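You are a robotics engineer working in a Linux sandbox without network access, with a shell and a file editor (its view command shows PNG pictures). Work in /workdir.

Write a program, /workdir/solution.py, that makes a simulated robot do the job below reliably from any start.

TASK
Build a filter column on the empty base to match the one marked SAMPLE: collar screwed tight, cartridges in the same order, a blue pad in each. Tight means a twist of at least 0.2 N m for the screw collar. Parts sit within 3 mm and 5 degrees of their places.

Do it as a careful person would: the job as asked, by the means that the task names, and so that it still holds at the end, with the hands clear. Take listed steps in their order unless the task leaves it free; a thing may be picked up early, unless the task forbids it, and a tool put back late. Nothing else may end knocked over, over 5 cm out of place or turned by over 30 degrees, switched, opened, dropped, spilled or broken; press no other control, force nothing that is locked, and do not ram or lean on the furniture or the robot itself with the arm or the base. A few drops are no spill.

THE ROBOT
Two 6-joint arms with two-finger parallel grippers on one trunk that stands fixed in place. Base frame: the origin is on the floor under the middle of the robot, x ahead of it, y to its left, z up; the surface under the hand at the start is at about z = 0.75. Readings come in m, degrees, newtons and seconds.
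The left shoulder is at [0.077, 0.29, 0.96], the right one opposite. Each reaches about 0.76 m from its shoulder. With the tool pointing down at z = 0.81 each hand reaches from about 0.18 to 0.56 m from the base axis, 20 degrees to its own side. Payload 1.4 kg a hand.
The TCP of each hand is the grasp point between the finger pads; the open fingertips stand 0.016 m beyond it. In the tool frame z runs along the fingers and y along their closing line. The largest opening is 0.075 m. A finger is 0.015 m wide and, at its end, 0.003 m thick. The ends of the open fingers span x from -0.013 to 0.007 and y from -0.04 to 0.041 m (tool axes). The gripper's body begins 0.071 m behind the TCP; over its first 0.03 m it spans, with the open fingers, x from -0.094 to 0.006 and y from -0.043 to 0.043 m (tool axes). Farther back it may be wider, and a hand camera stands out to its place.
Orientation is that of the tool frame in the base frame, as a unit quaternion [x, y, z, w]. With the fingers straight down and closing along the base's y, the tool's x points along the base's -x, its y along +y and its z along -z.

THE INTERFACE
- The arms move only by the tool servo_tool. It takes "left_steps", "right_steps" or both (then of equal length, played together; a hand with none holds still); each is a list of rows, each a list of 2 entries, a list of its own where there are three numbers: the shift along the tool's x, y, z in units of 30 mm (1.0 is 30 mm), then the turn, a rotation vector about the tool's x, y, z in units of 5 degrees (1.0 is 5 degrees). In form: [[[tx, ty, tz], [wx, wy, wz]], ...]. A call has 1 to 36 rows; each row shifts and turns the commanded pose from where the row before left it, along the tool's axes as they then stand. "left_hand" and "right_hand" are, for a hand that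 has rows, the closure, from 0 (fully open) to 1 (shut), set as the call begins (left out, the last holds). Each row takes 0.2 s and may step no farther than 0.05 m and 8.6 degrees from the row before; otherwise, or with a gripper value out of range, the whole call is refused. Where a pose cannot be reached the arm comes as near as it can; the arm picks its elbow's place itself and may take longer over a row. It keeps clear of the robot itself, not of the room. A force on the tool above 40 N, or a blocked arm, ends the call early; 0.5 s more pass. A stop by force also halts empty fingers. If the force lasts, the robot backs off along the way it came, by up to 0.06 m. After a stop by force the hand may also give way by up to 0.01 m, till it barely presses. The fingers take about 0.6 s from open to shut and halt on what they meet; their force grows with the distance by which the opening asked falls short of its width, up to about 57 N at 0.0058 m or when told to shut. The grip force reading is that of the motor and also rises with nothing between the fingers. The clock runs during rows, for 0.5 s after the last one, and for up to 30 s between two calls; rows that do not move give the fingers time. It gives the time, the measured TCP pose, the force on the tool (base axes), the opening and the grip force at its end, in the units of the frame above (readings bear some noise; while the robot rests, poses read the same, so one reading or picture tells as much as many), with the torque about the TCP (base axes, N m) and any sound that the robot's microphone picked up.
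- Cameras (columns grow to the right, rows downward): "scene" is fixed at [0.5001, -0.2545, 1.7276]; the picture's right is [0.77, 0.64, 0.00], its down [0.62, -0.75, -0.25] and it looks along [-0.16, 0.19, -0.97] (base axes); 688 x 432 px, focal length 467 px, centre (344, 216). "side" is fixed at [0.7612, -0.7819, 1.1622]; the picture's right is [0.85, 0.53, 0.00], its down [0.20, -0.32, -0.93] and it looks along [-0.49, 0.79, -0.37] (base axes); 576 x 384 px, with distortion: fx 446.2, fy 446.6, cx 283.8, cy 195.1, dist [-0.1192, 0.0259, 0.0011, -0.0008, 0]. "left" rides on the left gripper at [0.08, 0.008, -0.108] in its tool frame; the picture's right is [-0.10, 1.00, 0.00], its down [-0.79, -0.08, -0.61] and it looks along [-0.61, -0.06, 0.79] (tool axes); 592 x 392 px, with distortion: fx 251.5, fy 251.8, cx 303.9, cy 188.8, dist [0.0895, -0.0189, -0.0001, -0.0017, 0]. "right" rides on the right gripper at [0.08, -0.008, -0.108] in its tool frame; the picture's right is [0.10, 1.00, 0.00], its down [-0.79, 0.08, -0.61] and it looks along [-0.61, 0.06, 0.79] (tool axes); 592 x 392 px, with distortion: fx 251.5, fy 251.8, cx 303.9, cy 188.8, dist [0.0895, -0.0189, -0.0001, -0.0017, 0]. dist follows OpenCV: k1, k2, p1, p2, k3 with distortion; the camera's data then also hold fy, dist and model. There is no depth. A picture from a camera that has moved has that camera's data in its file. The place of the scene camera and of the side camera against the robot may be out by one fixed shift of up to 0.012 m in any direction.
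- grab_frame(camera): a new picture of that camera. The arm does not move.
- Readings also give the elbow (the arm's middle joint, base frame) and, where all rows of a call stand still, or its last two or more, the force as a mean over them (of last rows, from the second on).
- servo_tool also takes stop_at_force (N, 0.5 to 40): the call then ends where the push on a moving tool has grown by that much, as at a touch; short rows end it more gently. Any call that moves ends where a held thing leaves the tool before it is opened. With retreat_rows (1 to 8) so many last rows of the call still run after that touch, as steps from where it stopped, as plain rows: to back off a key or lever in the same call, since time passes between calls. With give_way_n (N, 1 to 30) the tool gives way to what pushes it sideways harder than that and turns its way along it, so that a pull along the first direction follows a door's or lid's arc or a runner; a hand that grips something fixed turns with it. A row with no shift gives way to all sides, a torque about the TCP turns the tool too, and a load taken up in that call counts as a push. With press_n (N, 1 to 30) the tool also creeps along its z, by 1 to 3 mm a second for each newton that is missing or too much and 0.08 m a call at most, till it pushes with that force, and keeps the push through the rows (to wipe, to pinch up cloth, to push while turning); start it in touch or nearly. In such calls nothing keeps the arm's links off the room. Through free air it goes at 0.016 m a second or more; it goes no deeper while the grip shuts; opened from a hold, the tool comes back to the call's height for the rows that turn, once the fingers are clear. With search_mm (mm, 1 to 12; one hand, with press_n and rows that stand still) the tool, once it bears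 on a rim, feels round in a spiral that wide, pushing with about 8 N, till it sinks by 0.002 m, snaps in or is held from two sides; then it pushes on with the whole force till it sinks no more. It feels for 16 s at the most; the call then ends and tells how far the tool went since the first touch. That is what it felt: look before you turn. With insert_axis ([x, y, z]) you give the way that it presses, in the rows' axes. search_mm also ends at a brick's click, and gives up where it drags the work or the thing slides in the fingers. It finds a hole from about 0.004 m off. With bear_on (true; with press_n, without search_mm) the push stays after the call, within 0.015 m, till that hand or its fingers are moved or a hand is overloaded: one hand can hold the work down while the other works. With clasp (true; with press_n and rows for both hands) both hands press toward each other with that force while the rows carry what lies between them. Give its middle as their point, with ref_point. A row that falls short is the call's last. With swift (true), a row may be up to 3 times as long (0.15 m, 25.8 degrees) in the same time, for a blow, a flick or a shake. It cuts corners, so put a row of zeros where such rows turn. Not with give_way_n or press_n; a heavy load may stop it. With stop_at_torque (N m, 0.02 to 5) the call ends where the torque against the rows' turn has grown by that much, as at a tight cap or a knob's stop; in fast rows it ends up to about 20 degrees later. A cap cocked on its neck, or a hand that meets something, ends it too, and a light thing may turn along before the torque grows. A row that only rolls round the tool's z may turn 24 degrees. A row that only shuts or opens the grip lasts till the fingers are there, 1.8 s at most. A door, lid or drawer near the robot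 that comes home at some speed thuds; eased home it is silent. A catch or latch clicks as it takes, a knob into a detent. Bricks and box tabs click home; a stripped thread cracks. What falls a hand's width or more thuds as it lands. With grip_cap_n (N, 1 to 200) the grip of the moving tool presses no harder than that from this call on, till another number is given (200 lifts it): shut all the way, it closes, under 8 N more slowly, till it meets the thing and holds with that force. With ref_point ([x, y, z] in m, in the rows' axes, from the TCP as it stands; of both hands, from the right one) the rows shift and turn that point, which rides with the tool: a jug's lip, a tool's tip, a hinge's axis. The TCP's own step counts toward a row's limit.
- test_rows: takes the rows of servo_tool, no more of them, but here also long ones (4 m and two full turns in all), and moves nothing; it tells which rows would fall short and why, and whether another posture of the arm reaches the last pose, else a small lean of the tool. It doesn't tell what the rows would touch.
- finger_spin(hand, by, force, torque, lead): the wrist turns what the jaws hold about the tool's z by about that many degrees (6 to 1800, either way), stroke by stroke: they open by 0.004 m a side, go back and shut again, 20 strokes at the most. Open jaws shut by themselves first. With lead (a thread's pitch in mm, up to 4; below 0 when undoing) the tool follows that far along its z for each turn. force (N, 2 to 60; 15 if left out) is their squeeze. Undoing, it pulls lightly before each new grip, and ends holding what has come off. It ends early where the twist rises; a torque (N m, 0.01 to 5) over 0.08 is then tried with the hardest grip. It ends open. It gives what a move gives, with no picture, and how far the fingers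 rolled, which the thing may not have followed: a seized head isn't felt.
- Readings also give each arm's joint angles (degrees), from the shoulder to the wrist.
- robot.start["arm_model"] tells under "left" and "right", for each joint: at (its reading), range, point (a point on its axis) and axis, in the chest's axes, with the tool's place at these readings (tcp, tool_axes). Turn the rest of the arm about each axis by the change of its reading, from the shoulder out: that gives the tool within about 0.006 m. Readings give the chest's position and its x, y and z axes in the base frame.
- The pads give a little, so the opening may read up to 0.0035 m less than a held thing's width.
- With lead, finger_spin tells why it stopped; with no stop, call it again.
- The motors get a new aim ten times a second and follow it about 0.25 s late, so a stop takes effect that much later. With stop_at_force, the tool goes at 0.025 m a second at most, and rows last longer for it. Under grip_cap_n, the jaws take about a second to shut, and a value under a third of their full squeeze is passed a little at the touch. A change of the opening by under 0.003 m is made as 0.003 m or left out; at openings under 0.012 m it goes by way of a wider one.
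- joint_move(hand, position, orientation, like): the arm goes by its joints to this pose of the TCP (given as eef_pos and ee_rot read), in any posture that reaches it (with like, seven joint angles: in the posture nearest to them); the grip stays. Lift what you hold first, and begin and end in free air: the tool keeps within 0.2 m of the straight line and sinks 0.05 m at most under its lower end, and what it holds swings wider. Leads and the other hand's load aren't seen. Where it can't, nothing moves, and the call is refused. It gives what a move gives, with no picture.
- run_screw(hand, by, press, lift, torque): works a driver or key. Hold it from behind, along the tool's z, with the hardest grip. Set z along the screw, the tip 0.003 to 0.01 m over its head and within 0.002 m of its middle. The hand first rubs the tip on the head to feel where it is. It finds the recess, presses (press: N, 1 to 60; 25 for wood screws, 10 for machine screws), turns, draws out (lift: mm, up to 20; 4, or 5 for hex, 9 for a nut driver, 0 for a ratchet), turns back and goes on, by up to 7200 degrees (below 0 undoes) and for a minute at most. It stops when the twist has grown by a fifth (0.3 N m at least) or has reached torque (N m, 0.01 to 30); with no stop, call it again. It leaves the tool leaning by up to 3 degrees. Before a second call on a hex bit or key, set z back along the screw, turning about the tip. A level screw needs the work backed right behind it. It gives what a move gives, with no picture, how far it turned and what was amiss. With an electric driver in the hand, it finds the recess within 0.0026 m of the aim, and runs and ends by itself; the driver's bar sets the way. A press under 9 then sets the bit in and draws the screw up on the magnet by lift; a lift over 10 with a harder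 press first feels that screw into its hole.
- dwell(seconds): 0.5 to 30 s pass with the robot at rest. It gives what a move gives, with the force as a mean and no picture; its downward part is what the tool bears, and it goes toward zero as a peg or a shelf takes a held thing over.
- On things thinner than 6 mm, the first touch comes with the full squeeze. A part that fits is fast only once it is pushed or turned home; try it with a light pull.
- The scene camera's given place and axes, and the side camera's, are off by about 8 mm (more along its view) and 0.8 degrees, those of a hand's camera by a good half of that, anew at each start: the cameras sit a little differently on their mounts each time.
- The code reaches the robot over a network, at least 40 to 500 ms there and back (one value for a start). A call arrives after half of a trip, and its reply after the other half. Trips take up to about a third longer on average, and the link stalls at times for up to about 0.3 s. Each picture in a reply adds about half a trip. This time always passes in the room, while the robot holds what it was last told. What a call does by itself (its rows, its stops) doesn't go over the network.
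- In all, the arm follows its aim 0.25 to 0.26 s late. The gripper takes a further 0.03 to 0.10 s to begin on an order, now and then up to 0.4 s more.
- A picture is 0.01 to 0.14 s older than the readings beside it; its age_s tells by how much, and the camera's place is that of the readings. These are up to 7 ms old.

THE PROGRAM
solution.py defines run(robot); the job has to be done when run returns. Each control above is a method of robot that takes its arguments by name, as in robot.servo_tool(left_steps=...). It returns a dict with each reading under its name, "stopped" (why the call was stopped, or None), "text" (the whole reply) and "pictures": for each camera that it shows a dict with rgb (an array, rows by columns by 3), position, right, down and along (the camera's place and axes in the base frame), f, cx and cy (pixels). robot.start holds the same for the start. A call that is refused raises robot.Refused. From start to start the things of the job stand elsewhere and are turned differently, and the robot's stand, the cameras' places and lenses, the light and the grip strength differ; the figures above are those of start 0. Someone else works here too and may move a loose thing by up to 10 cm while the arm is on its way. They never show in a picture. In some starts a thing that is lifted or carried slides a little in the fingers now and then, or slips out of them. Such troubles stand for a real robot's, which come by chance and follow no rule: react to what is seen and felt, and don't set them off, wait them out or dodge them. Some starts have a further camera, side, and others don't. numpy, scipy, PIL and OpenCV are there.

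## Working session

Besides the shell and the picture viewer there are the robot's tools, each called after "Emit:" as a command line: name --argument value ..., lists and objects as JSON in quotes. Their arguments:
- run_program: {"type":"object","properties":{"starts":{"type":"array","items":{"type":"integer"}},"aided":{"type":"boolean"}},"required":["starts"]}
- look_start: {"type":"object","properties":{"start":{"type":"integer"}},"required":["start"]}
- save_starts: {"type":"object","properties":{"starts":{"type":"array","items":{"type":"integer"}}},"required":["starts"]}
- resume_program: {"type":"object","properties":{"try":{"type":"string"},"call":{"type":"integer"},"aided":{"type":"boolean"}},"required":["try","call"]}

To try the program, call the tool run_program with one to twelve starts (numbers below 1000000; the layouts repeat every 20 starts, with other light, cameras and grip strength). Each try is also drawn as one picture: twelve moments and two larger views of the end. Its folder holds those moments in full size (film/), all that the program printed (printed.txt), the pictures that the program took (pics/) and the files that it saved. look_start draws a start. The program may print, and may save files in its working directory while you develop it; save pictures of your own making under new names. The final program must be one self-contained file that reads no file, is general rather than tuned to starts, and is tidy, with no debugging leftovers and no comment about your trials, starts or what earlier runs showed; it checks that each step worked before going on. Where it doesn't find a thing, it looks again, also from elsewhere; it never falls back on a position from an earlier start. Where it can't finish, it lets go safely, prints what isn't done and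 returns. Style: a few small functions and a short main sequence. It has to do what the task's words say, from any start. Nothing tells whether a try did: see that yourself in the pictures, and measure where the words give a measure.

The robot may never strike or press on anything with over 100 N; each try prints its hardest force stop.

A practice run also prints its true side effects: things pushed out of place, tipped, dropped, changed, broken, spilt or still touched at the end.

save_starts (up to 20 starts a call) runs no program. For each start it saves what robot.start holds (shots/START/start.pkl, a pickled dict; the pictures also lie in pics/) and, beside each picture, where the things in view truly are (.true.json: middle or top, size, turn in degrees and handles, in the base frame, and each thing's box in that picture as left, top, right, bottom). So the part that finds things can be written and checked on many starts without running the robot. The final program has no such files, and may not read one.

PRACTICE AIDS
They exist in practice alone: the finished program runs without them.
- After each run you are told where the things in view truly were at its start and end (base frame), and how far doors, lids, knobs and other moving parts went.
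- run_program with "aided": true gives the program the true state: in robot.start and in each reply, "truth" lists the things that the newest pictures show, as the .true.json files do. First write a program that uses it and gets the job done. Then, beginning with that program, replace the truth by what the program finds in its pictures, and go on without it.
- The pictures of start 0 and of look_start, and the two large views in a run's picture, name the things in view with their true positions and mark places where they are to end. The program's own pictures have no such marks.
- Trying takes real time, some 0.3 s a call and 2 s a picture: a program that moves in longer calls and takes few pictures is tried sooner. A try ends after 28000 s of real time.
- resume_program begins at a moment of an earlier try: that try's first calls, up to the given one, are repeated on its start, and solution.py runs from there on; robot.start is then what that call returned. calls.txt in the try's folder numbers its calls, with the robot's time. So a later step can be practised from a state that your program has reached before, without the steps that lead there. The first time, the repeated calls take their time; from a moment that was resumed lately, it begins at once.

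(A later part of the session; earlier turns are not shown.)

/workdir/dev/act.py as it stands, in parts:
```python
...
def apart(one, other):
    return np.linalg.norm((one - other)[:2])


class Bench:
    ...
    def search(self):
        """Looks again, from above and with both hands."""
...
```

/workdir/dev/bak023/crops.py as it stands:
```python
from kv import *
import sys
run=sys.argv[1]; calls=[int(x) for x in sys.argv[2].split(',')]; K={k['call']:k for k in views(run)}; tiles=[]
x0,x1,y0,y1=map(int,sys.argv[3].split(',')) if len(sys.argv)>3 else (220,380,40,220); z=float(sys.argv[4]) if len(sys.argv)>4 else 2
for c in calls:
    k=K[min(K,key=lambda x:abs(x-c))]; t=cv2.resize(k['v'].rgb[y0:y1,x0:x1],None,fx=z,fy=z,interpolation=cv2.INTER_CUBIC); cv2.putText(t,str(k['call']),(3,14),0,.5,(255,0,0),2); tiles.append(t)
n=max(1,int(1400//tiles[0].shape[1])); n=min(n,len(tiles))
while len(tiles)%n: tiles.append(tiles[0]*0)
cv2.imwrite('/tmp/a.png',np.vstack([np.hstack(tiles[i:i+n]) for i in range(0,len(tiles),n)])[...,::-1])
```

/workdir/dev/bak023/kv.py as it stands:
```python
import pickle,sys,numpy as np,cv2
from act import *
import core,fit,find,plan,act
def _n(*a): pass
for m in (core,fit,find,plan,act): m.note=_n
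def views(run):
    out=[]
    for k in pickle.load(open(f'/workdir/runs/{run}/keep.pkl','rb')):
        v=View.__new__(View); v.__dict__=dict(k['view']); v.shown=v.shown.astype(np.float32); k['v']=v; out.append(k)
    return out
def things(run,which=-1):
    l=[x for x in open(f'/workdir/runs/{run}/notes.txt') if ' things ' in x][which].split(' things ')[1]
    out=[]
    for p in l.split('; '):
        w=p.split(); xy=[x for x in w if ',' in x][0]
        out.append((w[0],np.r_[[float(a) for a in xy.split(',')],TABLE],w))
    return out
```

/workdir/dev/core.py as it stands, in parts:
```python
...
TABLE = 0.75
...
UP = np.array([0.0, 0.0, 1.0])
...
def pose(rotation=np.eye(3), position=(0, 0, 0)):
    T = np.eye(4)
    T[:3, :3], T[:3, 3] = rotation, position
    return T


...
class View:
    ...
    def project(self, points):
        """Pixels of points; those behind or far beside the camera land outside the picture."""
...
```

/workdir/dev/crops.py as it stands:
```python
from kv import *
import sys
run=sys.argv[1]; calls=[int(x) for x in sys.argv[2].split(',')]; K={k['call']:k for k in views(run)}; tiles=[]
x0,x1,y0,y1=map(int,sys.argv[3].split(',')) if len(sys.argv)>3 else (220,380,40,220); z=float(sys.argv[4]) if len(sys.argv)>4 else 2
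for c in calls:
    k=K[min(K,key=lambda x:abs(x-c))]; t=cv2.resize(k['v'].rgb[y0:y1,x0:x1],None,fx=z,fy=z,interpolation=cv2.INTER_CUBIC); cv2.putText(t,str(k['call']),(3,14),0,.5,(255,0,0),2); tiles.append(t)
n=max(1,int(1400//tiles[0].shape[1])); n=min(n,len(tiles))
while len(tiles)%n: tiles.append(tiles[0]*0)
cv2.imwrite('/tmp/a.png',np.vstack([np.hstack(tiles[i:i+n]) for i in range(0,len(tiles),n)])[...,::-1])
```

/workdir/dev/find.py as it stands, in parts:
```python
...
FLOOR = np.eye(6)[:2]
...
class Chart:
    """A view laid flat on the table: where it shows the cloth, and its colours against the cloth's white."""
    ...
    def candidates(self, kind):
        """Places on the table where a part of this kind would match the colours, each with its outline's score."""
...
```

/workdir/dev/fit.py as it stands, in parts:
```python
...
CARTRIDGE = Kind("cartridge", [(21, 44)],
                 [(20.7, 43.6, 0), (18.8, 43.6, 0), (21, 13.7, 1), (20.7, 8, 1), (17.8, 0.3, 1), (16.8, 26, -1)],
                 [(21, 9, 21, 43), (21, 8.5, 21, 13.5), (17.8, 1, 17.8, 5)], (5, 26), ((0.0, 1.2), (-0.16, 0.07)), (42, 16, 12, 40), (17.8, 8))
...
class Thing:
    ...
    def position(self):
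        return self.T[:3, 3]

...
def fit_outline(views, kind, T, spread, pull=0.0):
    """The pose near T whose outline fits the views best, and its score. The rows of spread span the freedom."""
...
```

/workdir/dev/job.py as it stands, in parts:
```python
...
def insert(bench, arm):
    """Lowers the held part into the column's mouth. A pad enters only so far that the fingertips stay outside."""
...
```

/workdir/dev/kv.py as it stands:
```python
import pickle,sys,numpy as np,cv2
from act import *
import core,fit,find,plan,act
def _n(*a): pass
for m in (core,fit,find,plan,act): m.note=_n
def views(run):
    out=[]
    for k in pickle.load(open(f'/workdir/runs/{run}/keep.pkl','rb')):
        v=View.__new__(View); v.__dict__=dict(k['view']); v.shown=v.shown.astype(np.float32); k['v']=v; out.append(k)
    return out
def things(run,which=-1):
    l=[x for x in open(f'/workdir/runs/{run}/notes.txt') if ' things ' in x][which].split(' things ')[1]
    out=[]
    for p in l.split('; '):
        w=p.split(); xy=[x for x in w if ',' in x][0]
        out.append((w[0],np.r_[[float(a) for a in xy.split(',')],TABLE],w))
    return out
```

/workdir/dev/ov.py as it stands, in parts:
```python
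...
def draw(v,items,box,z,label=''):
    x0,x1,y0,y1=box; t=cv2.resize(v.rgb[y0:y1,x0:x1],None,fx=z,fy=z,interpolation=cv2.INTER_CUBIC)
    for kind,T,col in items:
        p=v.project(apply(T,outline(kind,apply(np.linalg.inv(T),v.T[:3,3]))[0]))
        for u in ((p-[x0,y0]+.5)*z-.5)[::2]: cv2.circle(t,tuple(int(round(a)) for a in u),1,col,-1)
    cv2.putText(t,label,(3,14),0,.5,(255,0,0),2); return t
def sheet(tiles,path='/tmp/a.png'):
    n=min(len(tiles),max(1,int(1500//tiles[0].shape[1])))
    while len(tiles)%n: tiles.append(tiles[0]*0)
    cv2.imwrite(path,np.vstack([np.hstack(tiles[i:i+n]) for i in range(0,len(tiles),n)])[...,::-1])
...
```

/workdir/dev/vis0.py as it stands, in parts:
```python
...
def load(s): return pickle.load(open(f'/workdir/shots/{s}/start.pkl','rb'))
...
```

Emit:
run_program --starts '[44,45,46,67,48,72]'

```text
start 44: the program ran to its end; ended at 1083 s after 683 calls; force stops 0; side effects: none; picture: runs/024_start44/film.png
truly, at the start (base frame, m): column base middle [0.531, -0.071, 0.778], turned -105.0 degrees; quartz cartridge middle [0.508, -0.358, 0.772], turned -148.0 degrees; strainer pad middle [0.432, 0.309, 0.754], turned -2.0 degrees; carbon cartridge middle [0.345, -0.202, 0.772], turned 108.0 degrees; strainer pad middle [0.448, 0.2, 0.754], turned 120.0 degrees; porcelain cartridge middle [0.476, -0.238, 0.772], turned 154.0 degrees; strainer pad middle [0.393, 0.373, 0.754], turned 161.0 degrees; granite cartridge middle [0.52, 0.038, 0.772], turned -146.0 degrees; strainer pad middle [0.364, 0.135, 0.754], turned -2.0 degrees; filling hopper middle [0.435, 0.111, 0.769], turned -109.0 degrees; dust cover middle [0.412, -0.005, 0.762], turned -117.0 degrees; screw collar middle [0.403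, -0.092, 0.761], turned 85.0 degrees; sample column middle [0.542, 0.221, 0.88], turned -88.0 degrees
truly, at the end (base frame, m): column base middle [0.531, -0.071, 0.778], turned -106.0 degrees; quartz cartridge middle [0.531, -0.071, 0.832], turned -107.0 degrees; strainer pad middle [0.532, -0.071, 0.912], turned -51.0 degrees; carbon cartridge middle [0.531, -0.072, 0.868], turned 119.0 degrees; strainer pad middle [0.531, -0.071, 0.876], turned 92.0 degrees; porcelain cartridge middle [0.532, -0.072, 0.904], turned 174.0 degrees; strainer pad middle [0.531, -0.072, 0.948], turned 142.0 degrees; granite cartridge middle [0.532, -0.072, 0.94], turned -136.0 degrees; strainer pad middle [0.53, -0.071, 0.84], turned 18.0 degrees; filling hopper middle [0.532, -0.072, 0.973], turned -133.0 degrees; dust cover middle [0.533, -0.071, 0.997], turned -126.0 degrees; screw collar middle [0.531, -0.071, 0.807], turned -89.0 degrees; sample column middle [0.542, 0.221, 0.88], turned -88.0 degrees
truly, parts that move: lamp button slides from 0 (shut) to 3 (open) mm: -0 at the start, -0 to -0 on the way, -0 at the end; lamp head turns from 0 (shut) to 45 (open) degrees: -0 at the start, -0 to -0 on the way, -0 at the end
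The column is built.

start 45: the program ran to its end; ended at 1503 s after 674 calls; force stops 0; side effects: none; picture: runs/024_start45/film.png
truly, at the start (base frame, m): column base middle [0.484, -0.029, 0.778], turned 66.0 degrees; quartz cartridge middle [0.417, -0.22, 0.772], turned -121.0 degrees; strainer pad middle [0.449, 0.127, 0.754], turned 142.0 degrees; carbon cartridge middle [0.396, -0.15, 0.772], turned 175.0 degrees; strainer pad middle [0.366, 0.13, 0.754], turned 121.0 degrees; porcelain cartridge middle [0.479, -0.326, 0.772], turned 33.0 degrees; strainer pad middle [0.57, 0.104, 0.754], turned -117.0 degrees; granite cartridge middle [0.507, -0.182, 0.772], turned -142.0 degrees; strainer pad middle [0.435, 0.266, 0.754], turned -38.0 degrees; filling hopper middle [0.36, -0.029, 0.769], turned 89.0 degrees; dust cover middle [0.587, -0.224, 0.762], turned 107.0 degrees; screw collar middle [0.366, 0.047, 0.761], turned -86.0 degrees; sample column middle [0.545, 0.205, 0.88], turned -90.0 degrees
truly, at the end (base frame, m): column base middle [0.485, -0.03, 0.778], turned 62.0 degrees; quartz cartridge middle [0.485, -0.03, 0.832], turned -49.0 degrees; strainer pad middle [0.48, -0.018, 0.873], turned -174.0 degrees; carbon cartridge middle [0.484, -0.025, 0.87], turned -128.0 degrees; strainer pad middle [0.486, -0.03, 0.84], turned 100.0 degrees; porcelain cartridge middle [0.479, -0.326, 0.772], turned 33.0 degrees; strainer pad middle [0.57, 0.104, 0.754], turned -117.0 degrees; granite cartridge middle [0.507, -0.182, 0.772], turned -142.0 degrees; strainer pad middle [0.403, 0.117, 0.754], turned -59.0 degrees; filling hopper middle [0.36, -0.029, 0.769], turned 89.0 degrees; dust cover middle [0.587, -0.224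, 0.762], turned 107.0 degrees; screw collar middle [0.485, -0.03, 0.807], turned 69.0 degrees; sample column middle [0.545, 0.205, 0.88], turned -90.0 degrees
truly, parts that move: lamp button slides from 0 (shut) to 3 (open) mm: -0 at the start, -0 to -0 on the way, -0 at the end
Mishap: the pad does not sit in its place.
Mishap: the column is not where it was.
Mishap: the column is not where it was.
Mishap: the column is not where it was.
Mishap: the column is not where it was.
Mishap: the column cannot be made out.
Stopped, because there were too many mishaps. Not done: its pad, the yellow cartridge, its pad, the white cartridge, its pad, the hopper, the cover.

start 46: the program ran to its end; ended at 643 s after 346 calls; force stops 0; side effects: none; picture: runs/024_start46/film.png
truly, at the start (base frame, m): column base middle [0.546, -0.052, 0.778], turned -3.0 degrees; quartz cartridge middle [0.379, -0.297, 0.772], turned -65.0 degrees; strainer pad middle [0.376, 0.32, 0.754], turned 32.0 degrees; carbon cartridge middle [0.475, -0.259, 0.772], turned 143.0 degrees; strainer pad middle [0.644, 0.106, 0.754], turned 175.0 degrees; porcelain cartridge middle [0.435, -0.162, 0.772], turned -9.0 degrees; strainer pad middle [0.376, 0.082, 0.754], turned 47.0 degrees; granite cartridge middle [0.527, -0.153, 0.772], turned -20.0 degrees; strainer pad middle [0.459, 0.16, 0.754], turned -15.0 degrees; filling hopper middle [0.559, 0.085, 0.769], turned 24.0 degrees; dust cover middle [0.368, -0.051, 0.762], turned -101.0 degrees; screw collar middle [0.455, 0.061, 0.761], turned -74.0 degrees; sample column middle [0.485, 0.282, 0.88], turned -82.0 degrees
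truly, at the end (base frame, m): column base middle [0.546, -0.052, 0.778], turned -4.0 degrees; quartz cartridge middle [0.546, -0.052, 0.832], turned -34.0 degrees; strainer pad middle [0.376, 0.32, 0.754], turned 32.0 degrees; carbon cartridge middle [0.475, -0.259, 0.772], turned 143.0 degrees; strainer pad middle [0.644, 0.106, 0.754], turned 175.0 degrees; porcelain cartridge middle [0.435, -0.162, 0.772], turned -9.0 degrees; strainer pad middle [0.547, -0.052, 0.841], turned 26.0 degrees; granite cartridge middle [0.527, -0.153, 0.772], turned -20.0 degrees; strainer pad middle [0.459, 0.16, 0.754], turned -15.0 degrees; filling hopper middle [0.559, 0.085, 0.769], turned 24.0 degrees; dust cover middle [0.368, -0.051, 0.762], turned -101.0 degrees; screw collar middle [0.546, -0.052, 0.807], turned 107.0 degrees; sample column middle [0.485, 0.282, 0.88], turned -82.0 degrees
truly, parts that move: lamp button slides from 0 (shut) to 3 (open) mm: -0 at the start, -0 to -0 on the way, -0 at the end
Stopped, because no cartridge was found within reach. Not done: the black cartridge, its pad, the yellow cartridge, its pad, the white cartridge, its pad, the hopper, the cover.

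start 67: the program ran to its end; ended at 1751 s after 875 calls; force stops 0; side effects: col pad1 is still touched; picture: runs/024_start67/film.png
truly, at the start (base frame, m): column base middle [0.527, -0.135, 0.778], turned -167.0 degrees; quartz cartridge middle [0.423, -0.24, 0.772], turned -174.0 degrees; strainer pad middle [0.4, 0.001, 0.754], turned 75.0 degrees; carbon cartridge middle [0.365, -0.331, 0.772], turned 15.0 degrees; strainer pad middle [0.645, 0.042, 0.754], turned -161.0 degrees; porcelain cartridge middle [0.507, -0.243, 0.772], turned -173.0 degrees; strainer pad middle [0.38, 0.201, 0.754], turned -139.0 degrees; granite cartridge middle [0.406, -0.442, 0.772], turned -75.0 degrees; strainer pad middle [0.384, 0.118, 0.754], turned -98.0 degrees; filling hopper middle [0.537, 0.001, 0.769], turned -4.0 degrees; dust cover middle [0.458, -0.337, 0.762], turned 22.0 degrees; screw collar middle [0.396, -0.137, 0.761], turned -45.0 degrees; sample column middle [0.545, 0.105, 0.88], turned -90.0 degrees
truly, at the end (base frame, m): column base middle [0.526, -0.137, 0.778], turned -170.0 degrees; quartz cartridge middle [0.525, -0.137, 0.832], turned -166.0 degrees; strainer pad middle [0.525, -0.138, 0.84], turned 53.0 degrees; carbon cartridge middle [0.525, -0.137, 0.868], turned 34.0 degrees; strainer pad middle [0.372, -0.188, 0.764], turned 140.0 degrees; porcelain cartridge middle [0.521, -0.144, 0.907], turned 180.0 degrees; strainer pad middle [0.519, -0.151, 0.91], turned 157.0 degrees; granite cartridge middle [0.406, -0.442, 0.772], turned -75.0 degrees; strainer pad middle [0.525, -0.138, 0.876], turned -138.0 degrees; filling hopper middle [0.537, 0.001, 0.769], turned -4.0 degrees; dust cover middle [0.458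, -0.337, 0.762], turned 22.0 degrees; screw collar middle [0.526, -0.137, 0.807], turned 126.0 degrees; sample column middle [0.545, 0.105, 0.88], turned -90.0 degrees; porcelain sand sachet middle [0.675, -0.44, 0.758]; small bag middle [0.75, -0.317, 0.753], turned -94.0 degrees; three-pin jumper connector middle [0.812, -0.237, 0.751], turned 91.0 degrees
truly, parts that move: lamp button slides from 0 (shut) to 3 (open) mm: -0 at the start, -0 to -0 on the way, -0 at the end; lamp head turns from 0 (shut) to 45 (open) degrees: -0 at the start, -0 to -0 on the way, -0 at the end
Mishap: the pad does not sit in its place.
Mishap: the column cannot be made out.
Mishap: the column cannot be made out.
Mishap: the column cannot be made out.
Mishap: the column cannot be made out.
Mishap: the column cannot be made out.
Stopped, because there were too many mishaps. Not done: its pad, the white cartridge, its pad, the hopper, the cover.
FAILED RuntimeError('time cap')

start 48: the program ran to its end; ended at 1020 s after 580 calls; force stops 0; side effects: none; picture: runs/024_start48/film.png
truly, at the start (base frame, m): column base middle [0.575, -0.149, 0.778], turned 90.0 degrees; quartz cartridge middle [0.408, -0.405, 0.772], turned -144.0 degrees; strainer pad middle [0.362, 0.052, 0.754], turned 22.0 degrees; carbon cartridge middle [0.495, -0.381, 0.772], turned 8.0 degrees; strainer pad middle [0.52, -0.059, 0.754], turned -9.0 degrees; porcelain cartridge middle [0.563, -0.337, 0.772], turned 18.0 degrees; strainer pad middle [0.429, 0.03, 0.754], turned 127.0 degrees; granite cartridge middle [0.382, -0.28, 0.772], turned -86.0 degrees; strainer pad middle [0.434, 0.16, 0.754], turned 59.0 degrees; filling hopper middle [0.594, 0.01, 0.769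], turned 102.0 degrees; dust cover middle [0.428, -0.181, 0.762], turned -44.0 degrees; screw collar middle [0.424, -0.064, 0.761], turned 133.0 degrees; sample column middle [0.54, 0.195, 0.88], turned -87.0 degrees
truly, at the end (base frame, m): column base middle [0.574, -0.149, 0.778], turned 90.0 degrees; quartz cartridge middle [0.574, -0.149, 0.832], turned -104.0 degrees; strainer pad middle [0.574, -0.149, 0.84], turned 2.0 degrees; carbon cartridge middle [0.573, -0.149, 0.868], turned 37.0 degrees; strainer pad middle [0.571, -0.15, 0.948], turned 30.0 degrees; porcelain cartridge middle [0.573, -0.149, 0.904], turned 37.0 degrees; strainer pad middle [0.574, -0.15, 0.876], turned 107.0 degrees; granite cartridge middle [0.572, -0.149, 0.94], turned -66.0 degrees; strainer pad middle [0.573, -0.15, 0.912], turned 30.0 degrees; filling hopper middle [0.572, -0.15, 0.973], turned 92.0 degrees; dust cover middle [0.571, -0.15, 0.997], turned -44.0 degrees; screw collar middle [0.574, -0.149, 0.807], turned -51.0 degrees
truly, parts that move: lamp button slides from 0 (shut) to 3 (open) mm: -0 at the start, -0 to -0 on the way, -0 at the end; lamp head turns from 0 (shut) to 45 (open) degrees: -0 at the start, -0 to -0 on the way, -0 at the end
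The column is built.

start 72: the program ran to its end; ended at 1074 s after 643 calls; force stops 0; side effects: none; picture: runs/024_start72/film.png
truly, at the start (base frame, m): column base middle [0.589, -0.092, 0.778], turned -69.0 degrees; quartz cartridge middle [0.377, -0.324, 0.772], turned -178.0 degrees; strainer pad middle [0.495, 0.054, 0.754], turned 20.0 degrees; carbon cartridge middle [0.38, -0.221, 0.772], turned 102.0 degrees; strainer pad middle [0.362, 0.341, 0.754], turned -33.0 degrees; porcelain cartridge middle [0.524, -0.227, 0.772], turned 128.0 degrees; strainer pad middle [0.568, 0.129, 0.754], turned 63.0 degrees; granite cartridge middle [0.449, -0.16, 0.772], turned -116.0 degrees; strainer pad middle [0.374, 0.279, 0.754], turned -17.0 degrees; filling hopper middle [0.484, 0.138, 0.769], turned -104.0 degrees; dust cover middle [0.455, -0.061, 0.762], turned 5.0 degrees; screw collar middle [0.381, 0.052, 0.761], turned 69.0 degrees; sample column middle [0.488, 0.272, 0.88], turned -70.0 degrees
truly, at the end (base frame, m): column base middle [0.588, -0.091, 0.778], turned -68.0 degrees; quartz cartridge middle [0.587, -0.09, 0.832], turned -162.0 degrees; strainer pad middle [0.586, -0.091, 0.84], turned 0.0 degrees; carbon cartridge middle [0.587, -0.09, 0.868], turned 112.0 degrees; strainer pad middle [0.586, -0.091, 0.948], turned -84.0 degrees; porcelain cartridge middle [0.587, -0.09, 0.904], turned 137.0 degrees; strainer pad middle [0.586, -0.091, 0.912], turned 15.0 degrees; granite cartridge middle [0.587, -0.09, 0.94], turned -116.0 degrees; strainer pad middle [0.587, -0.09, 0.876], turned -69.0 degrees; filling hopper middle [0.587, -0.091, 0.973], turned -135.0 degrees; dust cover middle [0.587, -0.091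, 0.997], turned -5.0 degrees; screw collar middle [0.588, -0.091, 0.807], turned -140.0 degrees; sample column middle [0.488, 0.272, 0.88], turned -70.0 degrees
truly, parts that move: lamp button slides from 0 (shut) to 3 (open) mm: -0 at the start, -0 to -0 on the way, -0 at the end; lamp head turns from 0 (shut) to 45 (open) degrees: -0 at the start, -0 to -0 on the way, -0 at the end
Mishap: the pad is not where it was.
The column is built.
```

```bash
cd /workdir/runs; for s in 45 67; do echo "== $s"; grep -vE 'band' 024_start$s/notes.txt | grep -B36 -m1 TROUBLE | cut -c1-135; done; echo == 46;  grep -E 'things|band|confirm|fetch' 024_start46/notes.txt | cut -c1-600 | awk 'NR<40' | grep -vE 'green|yellow$' | cut -c1-560 | tail -22
```

```text
== 45
[321]    d -4.7 2.0 0.1 1.09 10
[322]    d -5.5 0.7 0.2 1.36 10
[323]    d -7.3 0.5 -0.1 1.37 10
[323]  insert (0, 0) [-1.1 -0.7 -7.3] depth 7.5 [1.31 0.82] [-5.4, -3.3, 0.6]
[327]  sits cartridge 1.21 -0.02 True [-0.16 -0.55  0.36] [-0.51 -0.12]
[327] fetch pad None [0.44 0.12 0.75] right cost 0.7 yaw 50 pitch 30.0 False 526.2
[329]   sync [-0.06 -0.05  0.29 -0.39  0.05  0.07] None
[330]  confirm pad None True [2.09] [0.13 0.84 0.  ]
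[332]    refind True -0.6
[332]  over 2.19 [0.73 1.65 0.  ] [-3.02 -1.16 -4.22]
[336]    d 13.6 1.3 0.0 1.28 3
[338]    d 12.6 1.0 0.0 1.27 4
[339]    d 12.4 0.8 0.0 1.73 4
[340]    d 9.1 0.7 0.0 1.84 4
[341]    d 1.6 1.8 -0.6 1.54 4
[342]    d 0.8 1.0 -0.6 1.61 4
[343]    d 0.5 1.2 -0.7 1.75 4
[343]  at [ 1.09 -0.5   0.47] [-0.31 -0.01 -0.14]
[346]   hold pad 29.8 [ 4.74  0.91 18.51] 1.49 1.52 [ 0.07 -0.05  0.43] 0.7 [0.18]
[348]   hold pad 29.8 [ 4.47  0.86 18.17] 1.33 1.33 [ 0.    0.   -0.08] 0.0 
[348]    refind True 0.1
[348]   top cartridge 1.07 [-0.26 -0.48  0.  ]
[349]   line [-1.05 -0.82 -1.9 ]
[350]   hold pad 29.8 [ 4.51  0.86 18.25] 1.33 1.33 [ 0.   -0.    0.06] 0.0 
[350]    refind True 0.1
[350]   top cartridge 1.13 [ 0.12 -0.02  0.  ]
[356]    d 12.1 0.6 0.0 1.03 6
[357]    d 8.3 0.5 0.0 1.22 6
[358]    d 3.1 0.4 0.0 1.09 6
[359]    d 3.1 0.2 0.0 1.36 6
[360]    d -1.4 0.3 -0.2 1.03 6
[360]  insert (0, 0) [-0.41  0.09 -1.43] depth -0.9 [0.99 0.87] [-4.7, -2.9, 0.8]
[364]  sits pad 0.50 -0.01 True [ 1.19 -3.48 -2.38] [-0.05 -0.3 ]
[366]  sits pad 0.54 0.01 True [-0.4  -1.63  1.03] [ 1.36 -0.02]
[370]  sits pad 0.41 0.07 True [0.95 3.11 1.1 ] [-1.27  1.3 ]
[374]  sits pad 0.65 0.15 True [-2.56  6.68 -1.82] [-0.76  1.28]
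[374] TROUBLE the pad does not sit in its place
== 67
[368]    d -6.6 1.0 0.0 1.89 4
[369]    d -7.0 1.9 -0.5 2.09 4
[369]  insert (0, 0) [-0.05  1.07 -7.05] depth 7.5 [1.58 0.25] [-8.2, -3.2, 0.8]
[373]  sits cartridge 1.29 -0.13 True [0.35 0.51 0.7 ] [-0.16  0.2 ]
[373] fetch pad None [0.38 0.2  0.75] right cost 1.0 yaw 60 pitch 35.0 False 567.4
[376]  confirm pad None True [2.01] [0.02 0.08 0.  ]
[378]    refind True -0.9
[378]  over 2.10 [0.21 0.97 0.  ] [-1.03 -3.67 -4.19]
[381]    d 11.8 0.9 0.0 1.23 2
[382]    d 8.7 0.6 0.0 1.53 2
[383]    d 3.5 0.9 0.0 1.43 2
[384]    d 3.1 0.8 0.0 1.58 2
[385]    d -0.7 1.0 -0.5 1.44 2
[385]  at [-0.65 -1.03 -0.7 ] [-0.38  0.47  0.26]
[388]   hold pad 29.0 [ 5.2  -1.   19.76] 1.49 1.53 [ 0.26 -0.04  1.93] -0.6 [-1.61]
[391]   hold pad 29.0 [ 3.89 -1.05 18.32] 1.64 1.64 [0.   0.   0.84] 0.0 
[391]    refind True 0.2
[391]   top cartridge 1.31 [0.82 0.72 0.  ]
[392]   line [-1.76 -0.51 -2.21]
[393]   hold pad 29.0 [ 3.42 -1.05 17.62] 1.83 1.83 [ 0.    0.   -0.19] 0.0 
[393]    refind True 0.5
[393]   top cartridge 1.26 [-0.25 -0.07  0.  ]
[395]    d 10.4 0.5 0.0 1.06 2
[396]    d 6.3 0.5 0.0 1.12 2
[397]    d 4.9 0.3 0.0 1.25 2
[400]    d 3.8 0.5 0.0 1.04 4
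[402]    d 3.6 0.6 0.0 1.06 5
[404]    d 3.1 0.6 0.0 1.0 6
[410]    d 2.9 0.9 0.0 1.04 11
[411]    d 2.9 0.6 0.1 1.31 11
[412]    d 0.0 0.2 0.3 1.11 11
[412]  insert (0, 0) [-0.11  0.2   0.03] depth -2.0 [1.46 0.16] [-4.8, -2.3, 0.5]
[416]  sits pad 0.43 -0.03 True [-1.28 -2.    0.33] [-1.35 -1.05]
[418]  sits pad 0.82 -0.09 True [ 0.18  1.32 -2.69] [0.86 0.93]
[423]  sits pad 0.44 -0.22 True [-1.23  2.   -6.78] [-1.09  1.23]
[427]  sits pad 0.69 -0.12 True [-0.43  1.95 -3.31] [-0.17  1.54]
[427] TROUBLE the pad does not sit in its place
== 46
[17]    band [ 0.39 -0.29  0.75] [0.4  0.02 0.09] white
[17]    band [ 0.49 -0.25  0.75] [ 0.19  0.01 -0.01] black
[24]    band [ 0.38 -0.29  0.75] [0.42 0.01 0.09] white
[24]    band [ 0.46 -0.25  0.75] [ 0.13  0.   -0.  ] black
[26] fetch collar None [0.45 0.07 0.75] right cost 0.7 yaw 40 pitch 30.0 False 59.0
[30]  confirm collar None True [2.0, 1.17] [0.42 1.75 0.  ]
[210]    band [ 0.46 -0.25  0.75] [ 0.14 -0.02  0.  ] black
[251] fetch pad None [0.37 0.09 0.75] right cost 1.0 yaw 50 pitch 30.0 False 424.4
[254]  confirm pad None True [2.0] [1.3 0.1 0. ]
[287] fetch cartridge black [ 0.46 -0.25  0.75] right cost 1.0 yaw 10 pitch 35.0 False 478.9
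[290]    band [ 0.53 -0.14  0.75] [ 0.57 -0.01 -0.  ] white
[290]    band [ 0.46 -0.25  0.75] [ 0.18 -0.01 -0.  ] black
[290]  confirm cartridge black True [0.4] [2.33 1.13 0.  ]
[290] fetch cartridge black [ 0.46 -0.25  0.75] right cost 1.0 yaw 10 pitch 35.0 False 485.1
[293]    band [ 0.53 -0.14  0.75] [ 0.59 -0.01 -0.  ] white
[293]    band [ 0.46 -0.25  0.75] [ 0.18 -0.01 -0.  ] black
[293]  confirm cartridge black True [0.41] [2.41 1.12 0.  ]
[293] fetch cartridge black [ 0.73 -0.19  0.75] right cost 4.4 yaw 10 pitch 55.0 False 489.1
[296]  confirm cartridge None True [0.45] [-26.     1.27   0.  ]
[310]    band [ 0.46 -0.25  0.75] [ 0.13  0.   -0.  ] black
```

```bash
cd /workdir/dev; python3 crops.py 024_start45 350,364,366,370 200,400,60,260 1.75; cp /tmp/a.png /tmp/b.png;  python3 crops.py 024_start67 393,416,418,423 200,400,60,260 1.75; python3 - <<'E'
import cv2,numpy as np,pickle
cv2.imwrite('/tmp/a.png',np.vstack([cv2.imread('/tmp/b.png'),cv2.imread('/tmp/a.png')]))
np.set_printoptions(precision=4,suppress=True,linewidth=200)
for run,r in (('024_start45',range(358,365)),('024_start67',range(410,417)),('024_start44',[])):
    L=pickle.load(open(f'/workdir/runs/{run}/log.pkl','rb'))
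    for i in r:
        n,k,x=L[i]
        if n=='servo_tool': print(i,len(k['right_steps']),k.get('right_hand'),x['t'],np.array(x['right_eef_pos']),x['right_finger_gap'],x['right_finger_force'],x['right_contact_force'],x['text'][-0:][:0], x['stopped'], [l for l in x['text'].split('\n') if 'sound' in l or 'heard' in l])
E
```

```text
358 3 None 576.2 [ 0.4789 -0.027   0.9166] 0.0298 3.1 [-1.9, -2.4, 1.8]  None []
359 2 None 577.2 [ 0.4788 -0.027   0.9165] 0.0298 4.1 [-1.1, -0.8, 2.1]  None []
360 2 None 578.3 [ 0.4782 -0.0273  0.9121] 0.0298 3.3 [-4.7, -2.9, 0.8]  None []
361 2 None 579.4 [ 0.4783 -0.0271  0.9126] 0.0298 3.9 [3.0, 2.0, 0.4]  None []
362 3 0.19999999999999996 580.8 [ 0.4816 -0.0278  0.9183] 0.0598 0.0 [1.0, 0.8, 1.6]  None []
363 10 None 583.4 [ 0.484  -0.0307  0.9632] 0.0598 0.0 [-0.5, -0.2, -4.7]  None []
410 2 None 621.2 [ 0.5208 -0.1374  0.9494] 0.029 4.1 [-5.0, -1.8, -0.8]  None []
411 2 None 622.2 [ 0.5209 -0.1374  0.9493] 0.029 4.1 [-1.3, -1.3, 0.5]  None []
412 2 None 623.1 [ 0.5209 -0.137   0.9463] 0.029 4.6 [-4.8, -2.3, 0.5]  None []
413 2 None 624.1 [ 0.5207 -0.1371  0.9467] 0.029 4.4 [-0.1, -0.2, 0.6]  None []
414 3 0.19999999999999996 625.5 [ 0.5232 -0.1341  0.954 ] 0.06 0.0 [-0.4, 0.0, 1.3]  None []
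415 10 None 628.0 [ 0.5229 -0.1351  0.9971] 0.06 0.2 [-10.2, -2.2, -4.7]  None []
```

View /tmp/a.png

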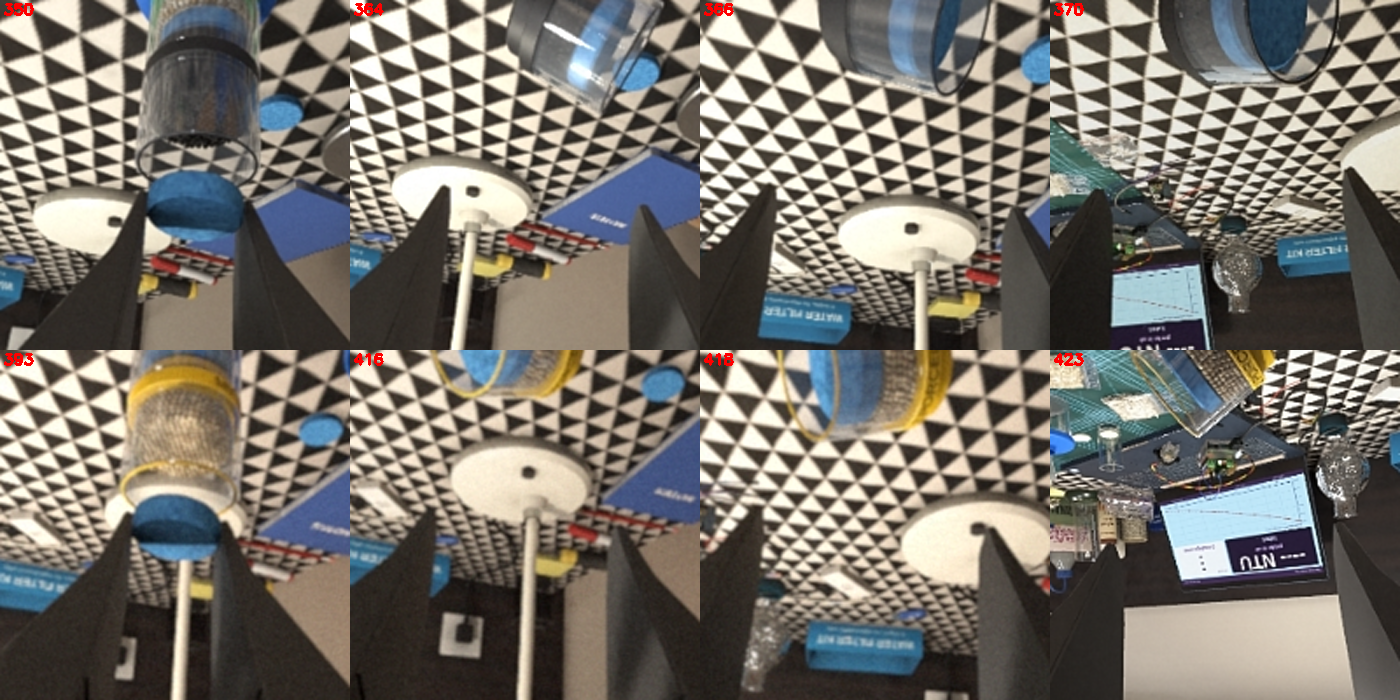

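```bash
cd /workdir/dev; grep things ../runs/024_start46/notes.txt | cut -c1-600; cat > /tmp/t2.py <<'E'
import sys; sys.path.insert(0,'/workdir/dev')
from ov import *
K={k['call']:k for k in views('024_start46')}; tiles=[]
for c in (290,293,210,17):
    k=K[min(K,key=lambda x:abs(x-c))]; v=k['v']; p=np.array([0.46,-0.25,TABLE])
    T,s=fit_outline([v],CARTRIDGE,pose(position=p),FLOOR*0.006); T2,s2=fit_outline([v],CARTRIDGE,pose(position=p),FLOOR*0.015); print(c,s,T[:3,3],s2,T2[:3,3], [(round(s,2),t.position.round(3)) for s,t in Chart(v).candidates(CARTRIDGE) if apart(t.position,p)<.05])
    x,y=v.project(T[:3,3][None]+0.02*UP)[0].astype(int)
    tiles.append(draw(v,[(CARTRIDGE,T,(255,0,0))],(x-60,x+60,max(y-60,0),max(y-60,0)+120),3,str(c)))
sheet(tiles)
E
python3 /tmp/t2.py; grep -B4 TROUBLE ../runs/024_start72/notes.txt | cut -c1-120
```

```text
[24] things colu  0.473,0.295 s0.0 dinf; colu  0.544,-0.036 s0.0 dinf; pad  0.370,0.091 s3.1 d0.37; pad  0.636,0.124 s2.0 d0.48; cove  0.362,-0.040 s1.9 d0.41; pad  0.452,0.173 s2.5 d0.36; pad  0.363,0.331 s2.9 d0.33; hopp  0.552,0.101 s2.4 d0.45; coll  0.449,0.071 s1.9 d0.41; cart black 0.459,-0.249 s1.2 d0.37; cart yellow 0.432,-0.153 s1.2 d0.29; cart  0.530,-0.135 s1.0 d0.37; cart green 0.383,-0.288 s1.3 d0.25; cart  0.726,-0.192 s0.6 d1.10
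290 0.40413066195123004 [ 0.46161125 -0.24784265  0.75      ] 0.7357572263369951 [ 0.47858532 -0.24683315  0.75      ] [(np.float64(0.26), array([ 0.48 , -0.251,  0.75 ])), (np.float64(0.73), array([ 0.48 , -0.248,  0.75 ]))]
293 0.4136598250467235 [ 0.46162342 -0.24784048  0.75      ] 0.7601339100380222 [ 0.47840873 -0.24674708  0.75      ] [(np.float64(0.26), array([ 0.48 , -0.251,  0.75 ])), (np.float64(0.74), array([ 0.48 , -0.246,  0.75 ]))]
210 0.419691018197253 [ 0.47685729 -0.30518858  0.75      ] 0.6015178825170122 [ 0.4788953  -0.24712621  0.75      ] [(np.float64(0.02), array([ 0.449, -0.252,  0.75 ])), (np.float64(0.5), array([ 0.482, -0.252,  0.75 ])), (np.float64(0.12), array([ 0.449, -0.243,  0.75 ])), (np.float64(0.57), array([ 0.478, -0.248,  0.75 ]))]
17 0.2994569788407983 [ 0.46535097 -0.25516141  0.75      ] 0.7696748852462036 [ 0.53840293 -0.34295723  0.75      ] []
[378] fetch pad None [0.57 0.13 0.75] left cost inf yaw -20 pitch 20.0 True 92.5
[383]  confirm pad None True [2.0] [-0.14 -1.23  0.  ]
[385]    refind True -0.7
[385]  over 0.16 [-3.22  1.93  0.  ] [-4.17  1.31 -3.81]
[385] TROUBLE the pad is not where it was
```

View /tmp/a.png

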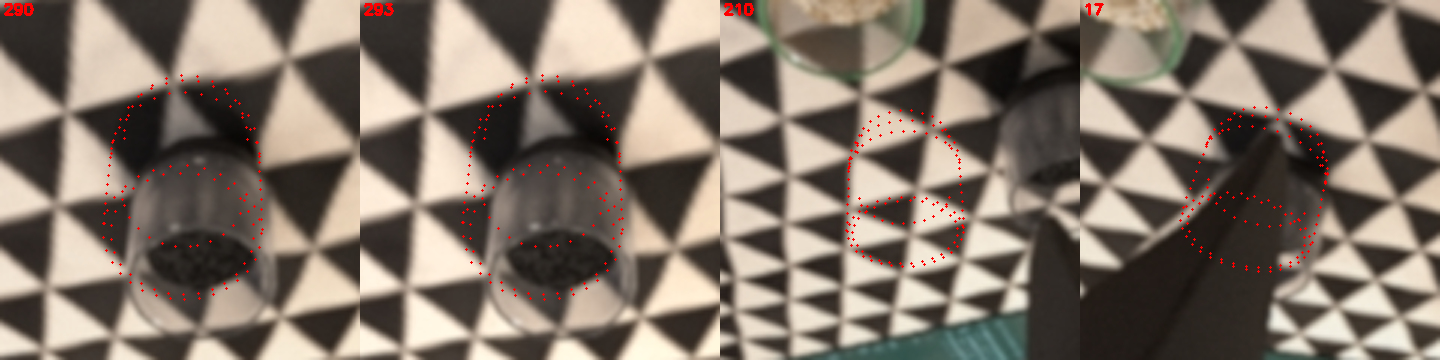

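```bash
cd /workdir; sed -n '360,364p' runs/024_start45/calls.txt | cut -c1-150; cat > solution.py <<'E'
def run(robot):
    Z=[[[0,0,0],[0,0,0]]]
    def show(t,r): print(t,r['t'],r['right_eef_pos'],r['right_finger_gap'],r['right_finger_force'],r['right_contact_force'],r['stopped'])
    show('start',robot.start)
    for gap in (0.0335,0.037,0.06):
        r=robot.servo_tool(right_steps=Z*5,right_hand=1-gap/0.075,grip_cap_n=2); show(gap,r)
    robot.grab_frame(camera='right')
E
```

```text
360 578.3 s servo_tool
361 579.4 s servo_tool
362 580.8 s servo_tool
363 583.4 s servo_tool
364 583.6 s grab_frame
```

Emit:
resume_program --try "024_start45" --call 361

```text
start 45: the program ran to its end; ended at 587 s after 4 calls; force stops 0; side effects: none; picture: runs/025_start45/film.png
truly, at the start (base frame, m): column base middle [0.484, -0.029, 0.778], turned 66.0 degrees; quartz cartridge middle [0.417, -0.22, 0.772], turned -121.0 degrees; strainer pad middle [0.449, 0.127, 0.754], turned 142.0 degrees; carbon cartridge middle [0.396, -0.15, 0.772], turned 175.0 degrees; strainer pad middle [0.366, 0.13, 0.754], turned 121.0 degrees; porcelain cartridge middle [0.479, -0.326, 0.772], turned 33.0 degrees; strainer pad middle [0.57, 0.104, 0.754], turned -117.0 degrees; granite cartridge middle [0.507, -0.182, 0.772], turned -142.0 degrees; strainer pad middle [0.435, 0.266, 0.754], turned -38.0 degrees; filling hopper middle [0.36, -0.029, 0.769], turned 89.0 degrees; dust cover middle [0.587, -0.224, 0.762], turned 107.0 degrees; screw collar middle [0.366, 0.047, 0.761], turned -86.0 degrees; sample column middle [0.545, 0.205, 0.88], turned -90.0 degrees
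truly, at the end (base frame, m): column base middle [0.485, -0.03, 0.778], turned 62.0 degrees; quartz cartridge middle [0.485, -0.03, 0.832], turned -64.0 degrees; strainer pad middle [0.483, -0.03, 0.876], turned 119.0 degrees; carbon cartridge middle [0.484, -0.03, 0.868], turned -176.0 degrees; strainer pad middle [0.484, -0.029, 0.84], turned 86.0 degrees; porcelain cartridge middle [0.479, -0.326, 0.772], turned 33.0 degrees; strainer pad middle [0.57, 0.104, 0.754], turned -117.0 degrees; granite cartridge middle [0.507, -0.182, 0.772], turned -142.0 degrees; strainer pad middle [0.435, 0.266, 0.754], turned -38.0 degrees; filling hopper middle [0.36, -0.029, 0.769], turned 89.0 degrees; dust cover middle [0.587, -0.224, 0.762], turned 107.0 degrees; screw collar middle [0.485, -0.03, 0.807], turned 69.0 degrees; sample column middle [0.545, 0.205, 0.88], turned -90.0 degrees; lamp button middle [0.795, 0.085, 0.776], slid to -0.0 (shut 0.0, open 0.003); small bag middle [0.75, -0.217, 0.753], turned -94.0 degrees; one-pin jumper connector middle [0.791, -0.148, 0.751], turned 103.0 degrees
truly, parts that move: lamp button slides from 0 (shut) to 3 (open) mm: -0 at the start, -0 to -0 on the way, -0 at the end
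start 579.4 [0.4785, -0.0273, 0.9126] 0.0298 4.0 [3.1, 1.6, 1.4] None
0.0335 581.0 [0.4784, -0.0272, 0.9127] 0.0315 0.1 [2.4, 2.0, 1.1] None
0.037 585.2 [0.4799, -0.0267, 0.9152] 0.0365 0.1 [1.9, 1.2, 1.2] None
0.06 587.1 [0.4797, -0.0266, 0.915] 0.0605 0.1 [4.0, 1.9, 2.3] None
```

```bash
cd /workdir/dev; python3 - <<'E'
import glob,re,numpy as np
np.set_printoptions(precision=1,suppress=True,linewidth=170)
o=[]
for f in sorted(glob.glob('/workdir/runs/02[234]_*/notes.txt')):
    kind=None
    for l in open(f):
        if ' fetch ' in l: kind=l.split()[2]
        m=re.search(r'insert \(.*?\) \[(.*?)\] depth (\S+)',l)
        if m and kind=='pad': v=[float(x) for x in m[1].split()]; o.append((v[2]+float(m[2])+1.5,v[2],np.hypot(v[0],v[1])))
        if 'blocked' in l and 'arm' not in l: print(f,l.strip())
o=np.array(o); print(len(o)); print('tips over rim',np.sort(o[:,0])); print('pad underside over rim',np.sort(o[:,1])); print('miss',np.sort(o[:,2])[-10:])
E
```

```text
/workdir/runs/023_start41/notes.txt [428]   blocked 0.0315
/workdir/runs/023_start41/notes.txt [431]   blocked 0.0315
/workdir/runs/023_start60/notes.txt [496]   blocked 0.03
/workdir/runs/023_start60/notes.txt [499]   blocked 0.0302
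/workdir/runs/023_start60/notes.txt [502]   blocked 0.0304
53
tips over rim [-5.1 -2.5 -2.1 -1.3 -1.2 -1.2 -1.  -0.8 -0.6 -0.6 -0.5 -0.5 -0.4 -0.4 -0.1  0.   0.   0.2  0.2  0.5  0.6  0.6  0.7  0.7  0.8  0.8  0.8  0.9  0.9  0.9  1.   1.1  1.1
  1.2  1.2  1.2  1.3  1.4  1.4  1.5  1.5  1.6  1.6  1.7  1.8  1.9  1.9  2.   2.   2.1  2.1  2.2  2.2]
pad underside over rim [-8.2 -5.5 -3.9 -3.7 -2.9 -2.7 -2.7 -2.7 -2.4 -2.4 -2.  -1.9 -1.5 -1.4 -1.4 -1.4 -1.4 -1.  -1.  -0.8 -0.7 -0.5 -0.5 -0.5 -0.4 -0.3 -0.2 -0.2 -0.1 -0.1 -0.1  0.   0.
  0.   0.   0.2  0.2  0.4  0.5  0.7  0.7  0.7  0.7  0.9  1.4  1.4  1.5  1.5  1.6  1.6  1.7  1.8  3.7]
miss [1.2 1.3 1.3 1.4 1.5 1.6 1.6 2.3 2.7 3.2]
```

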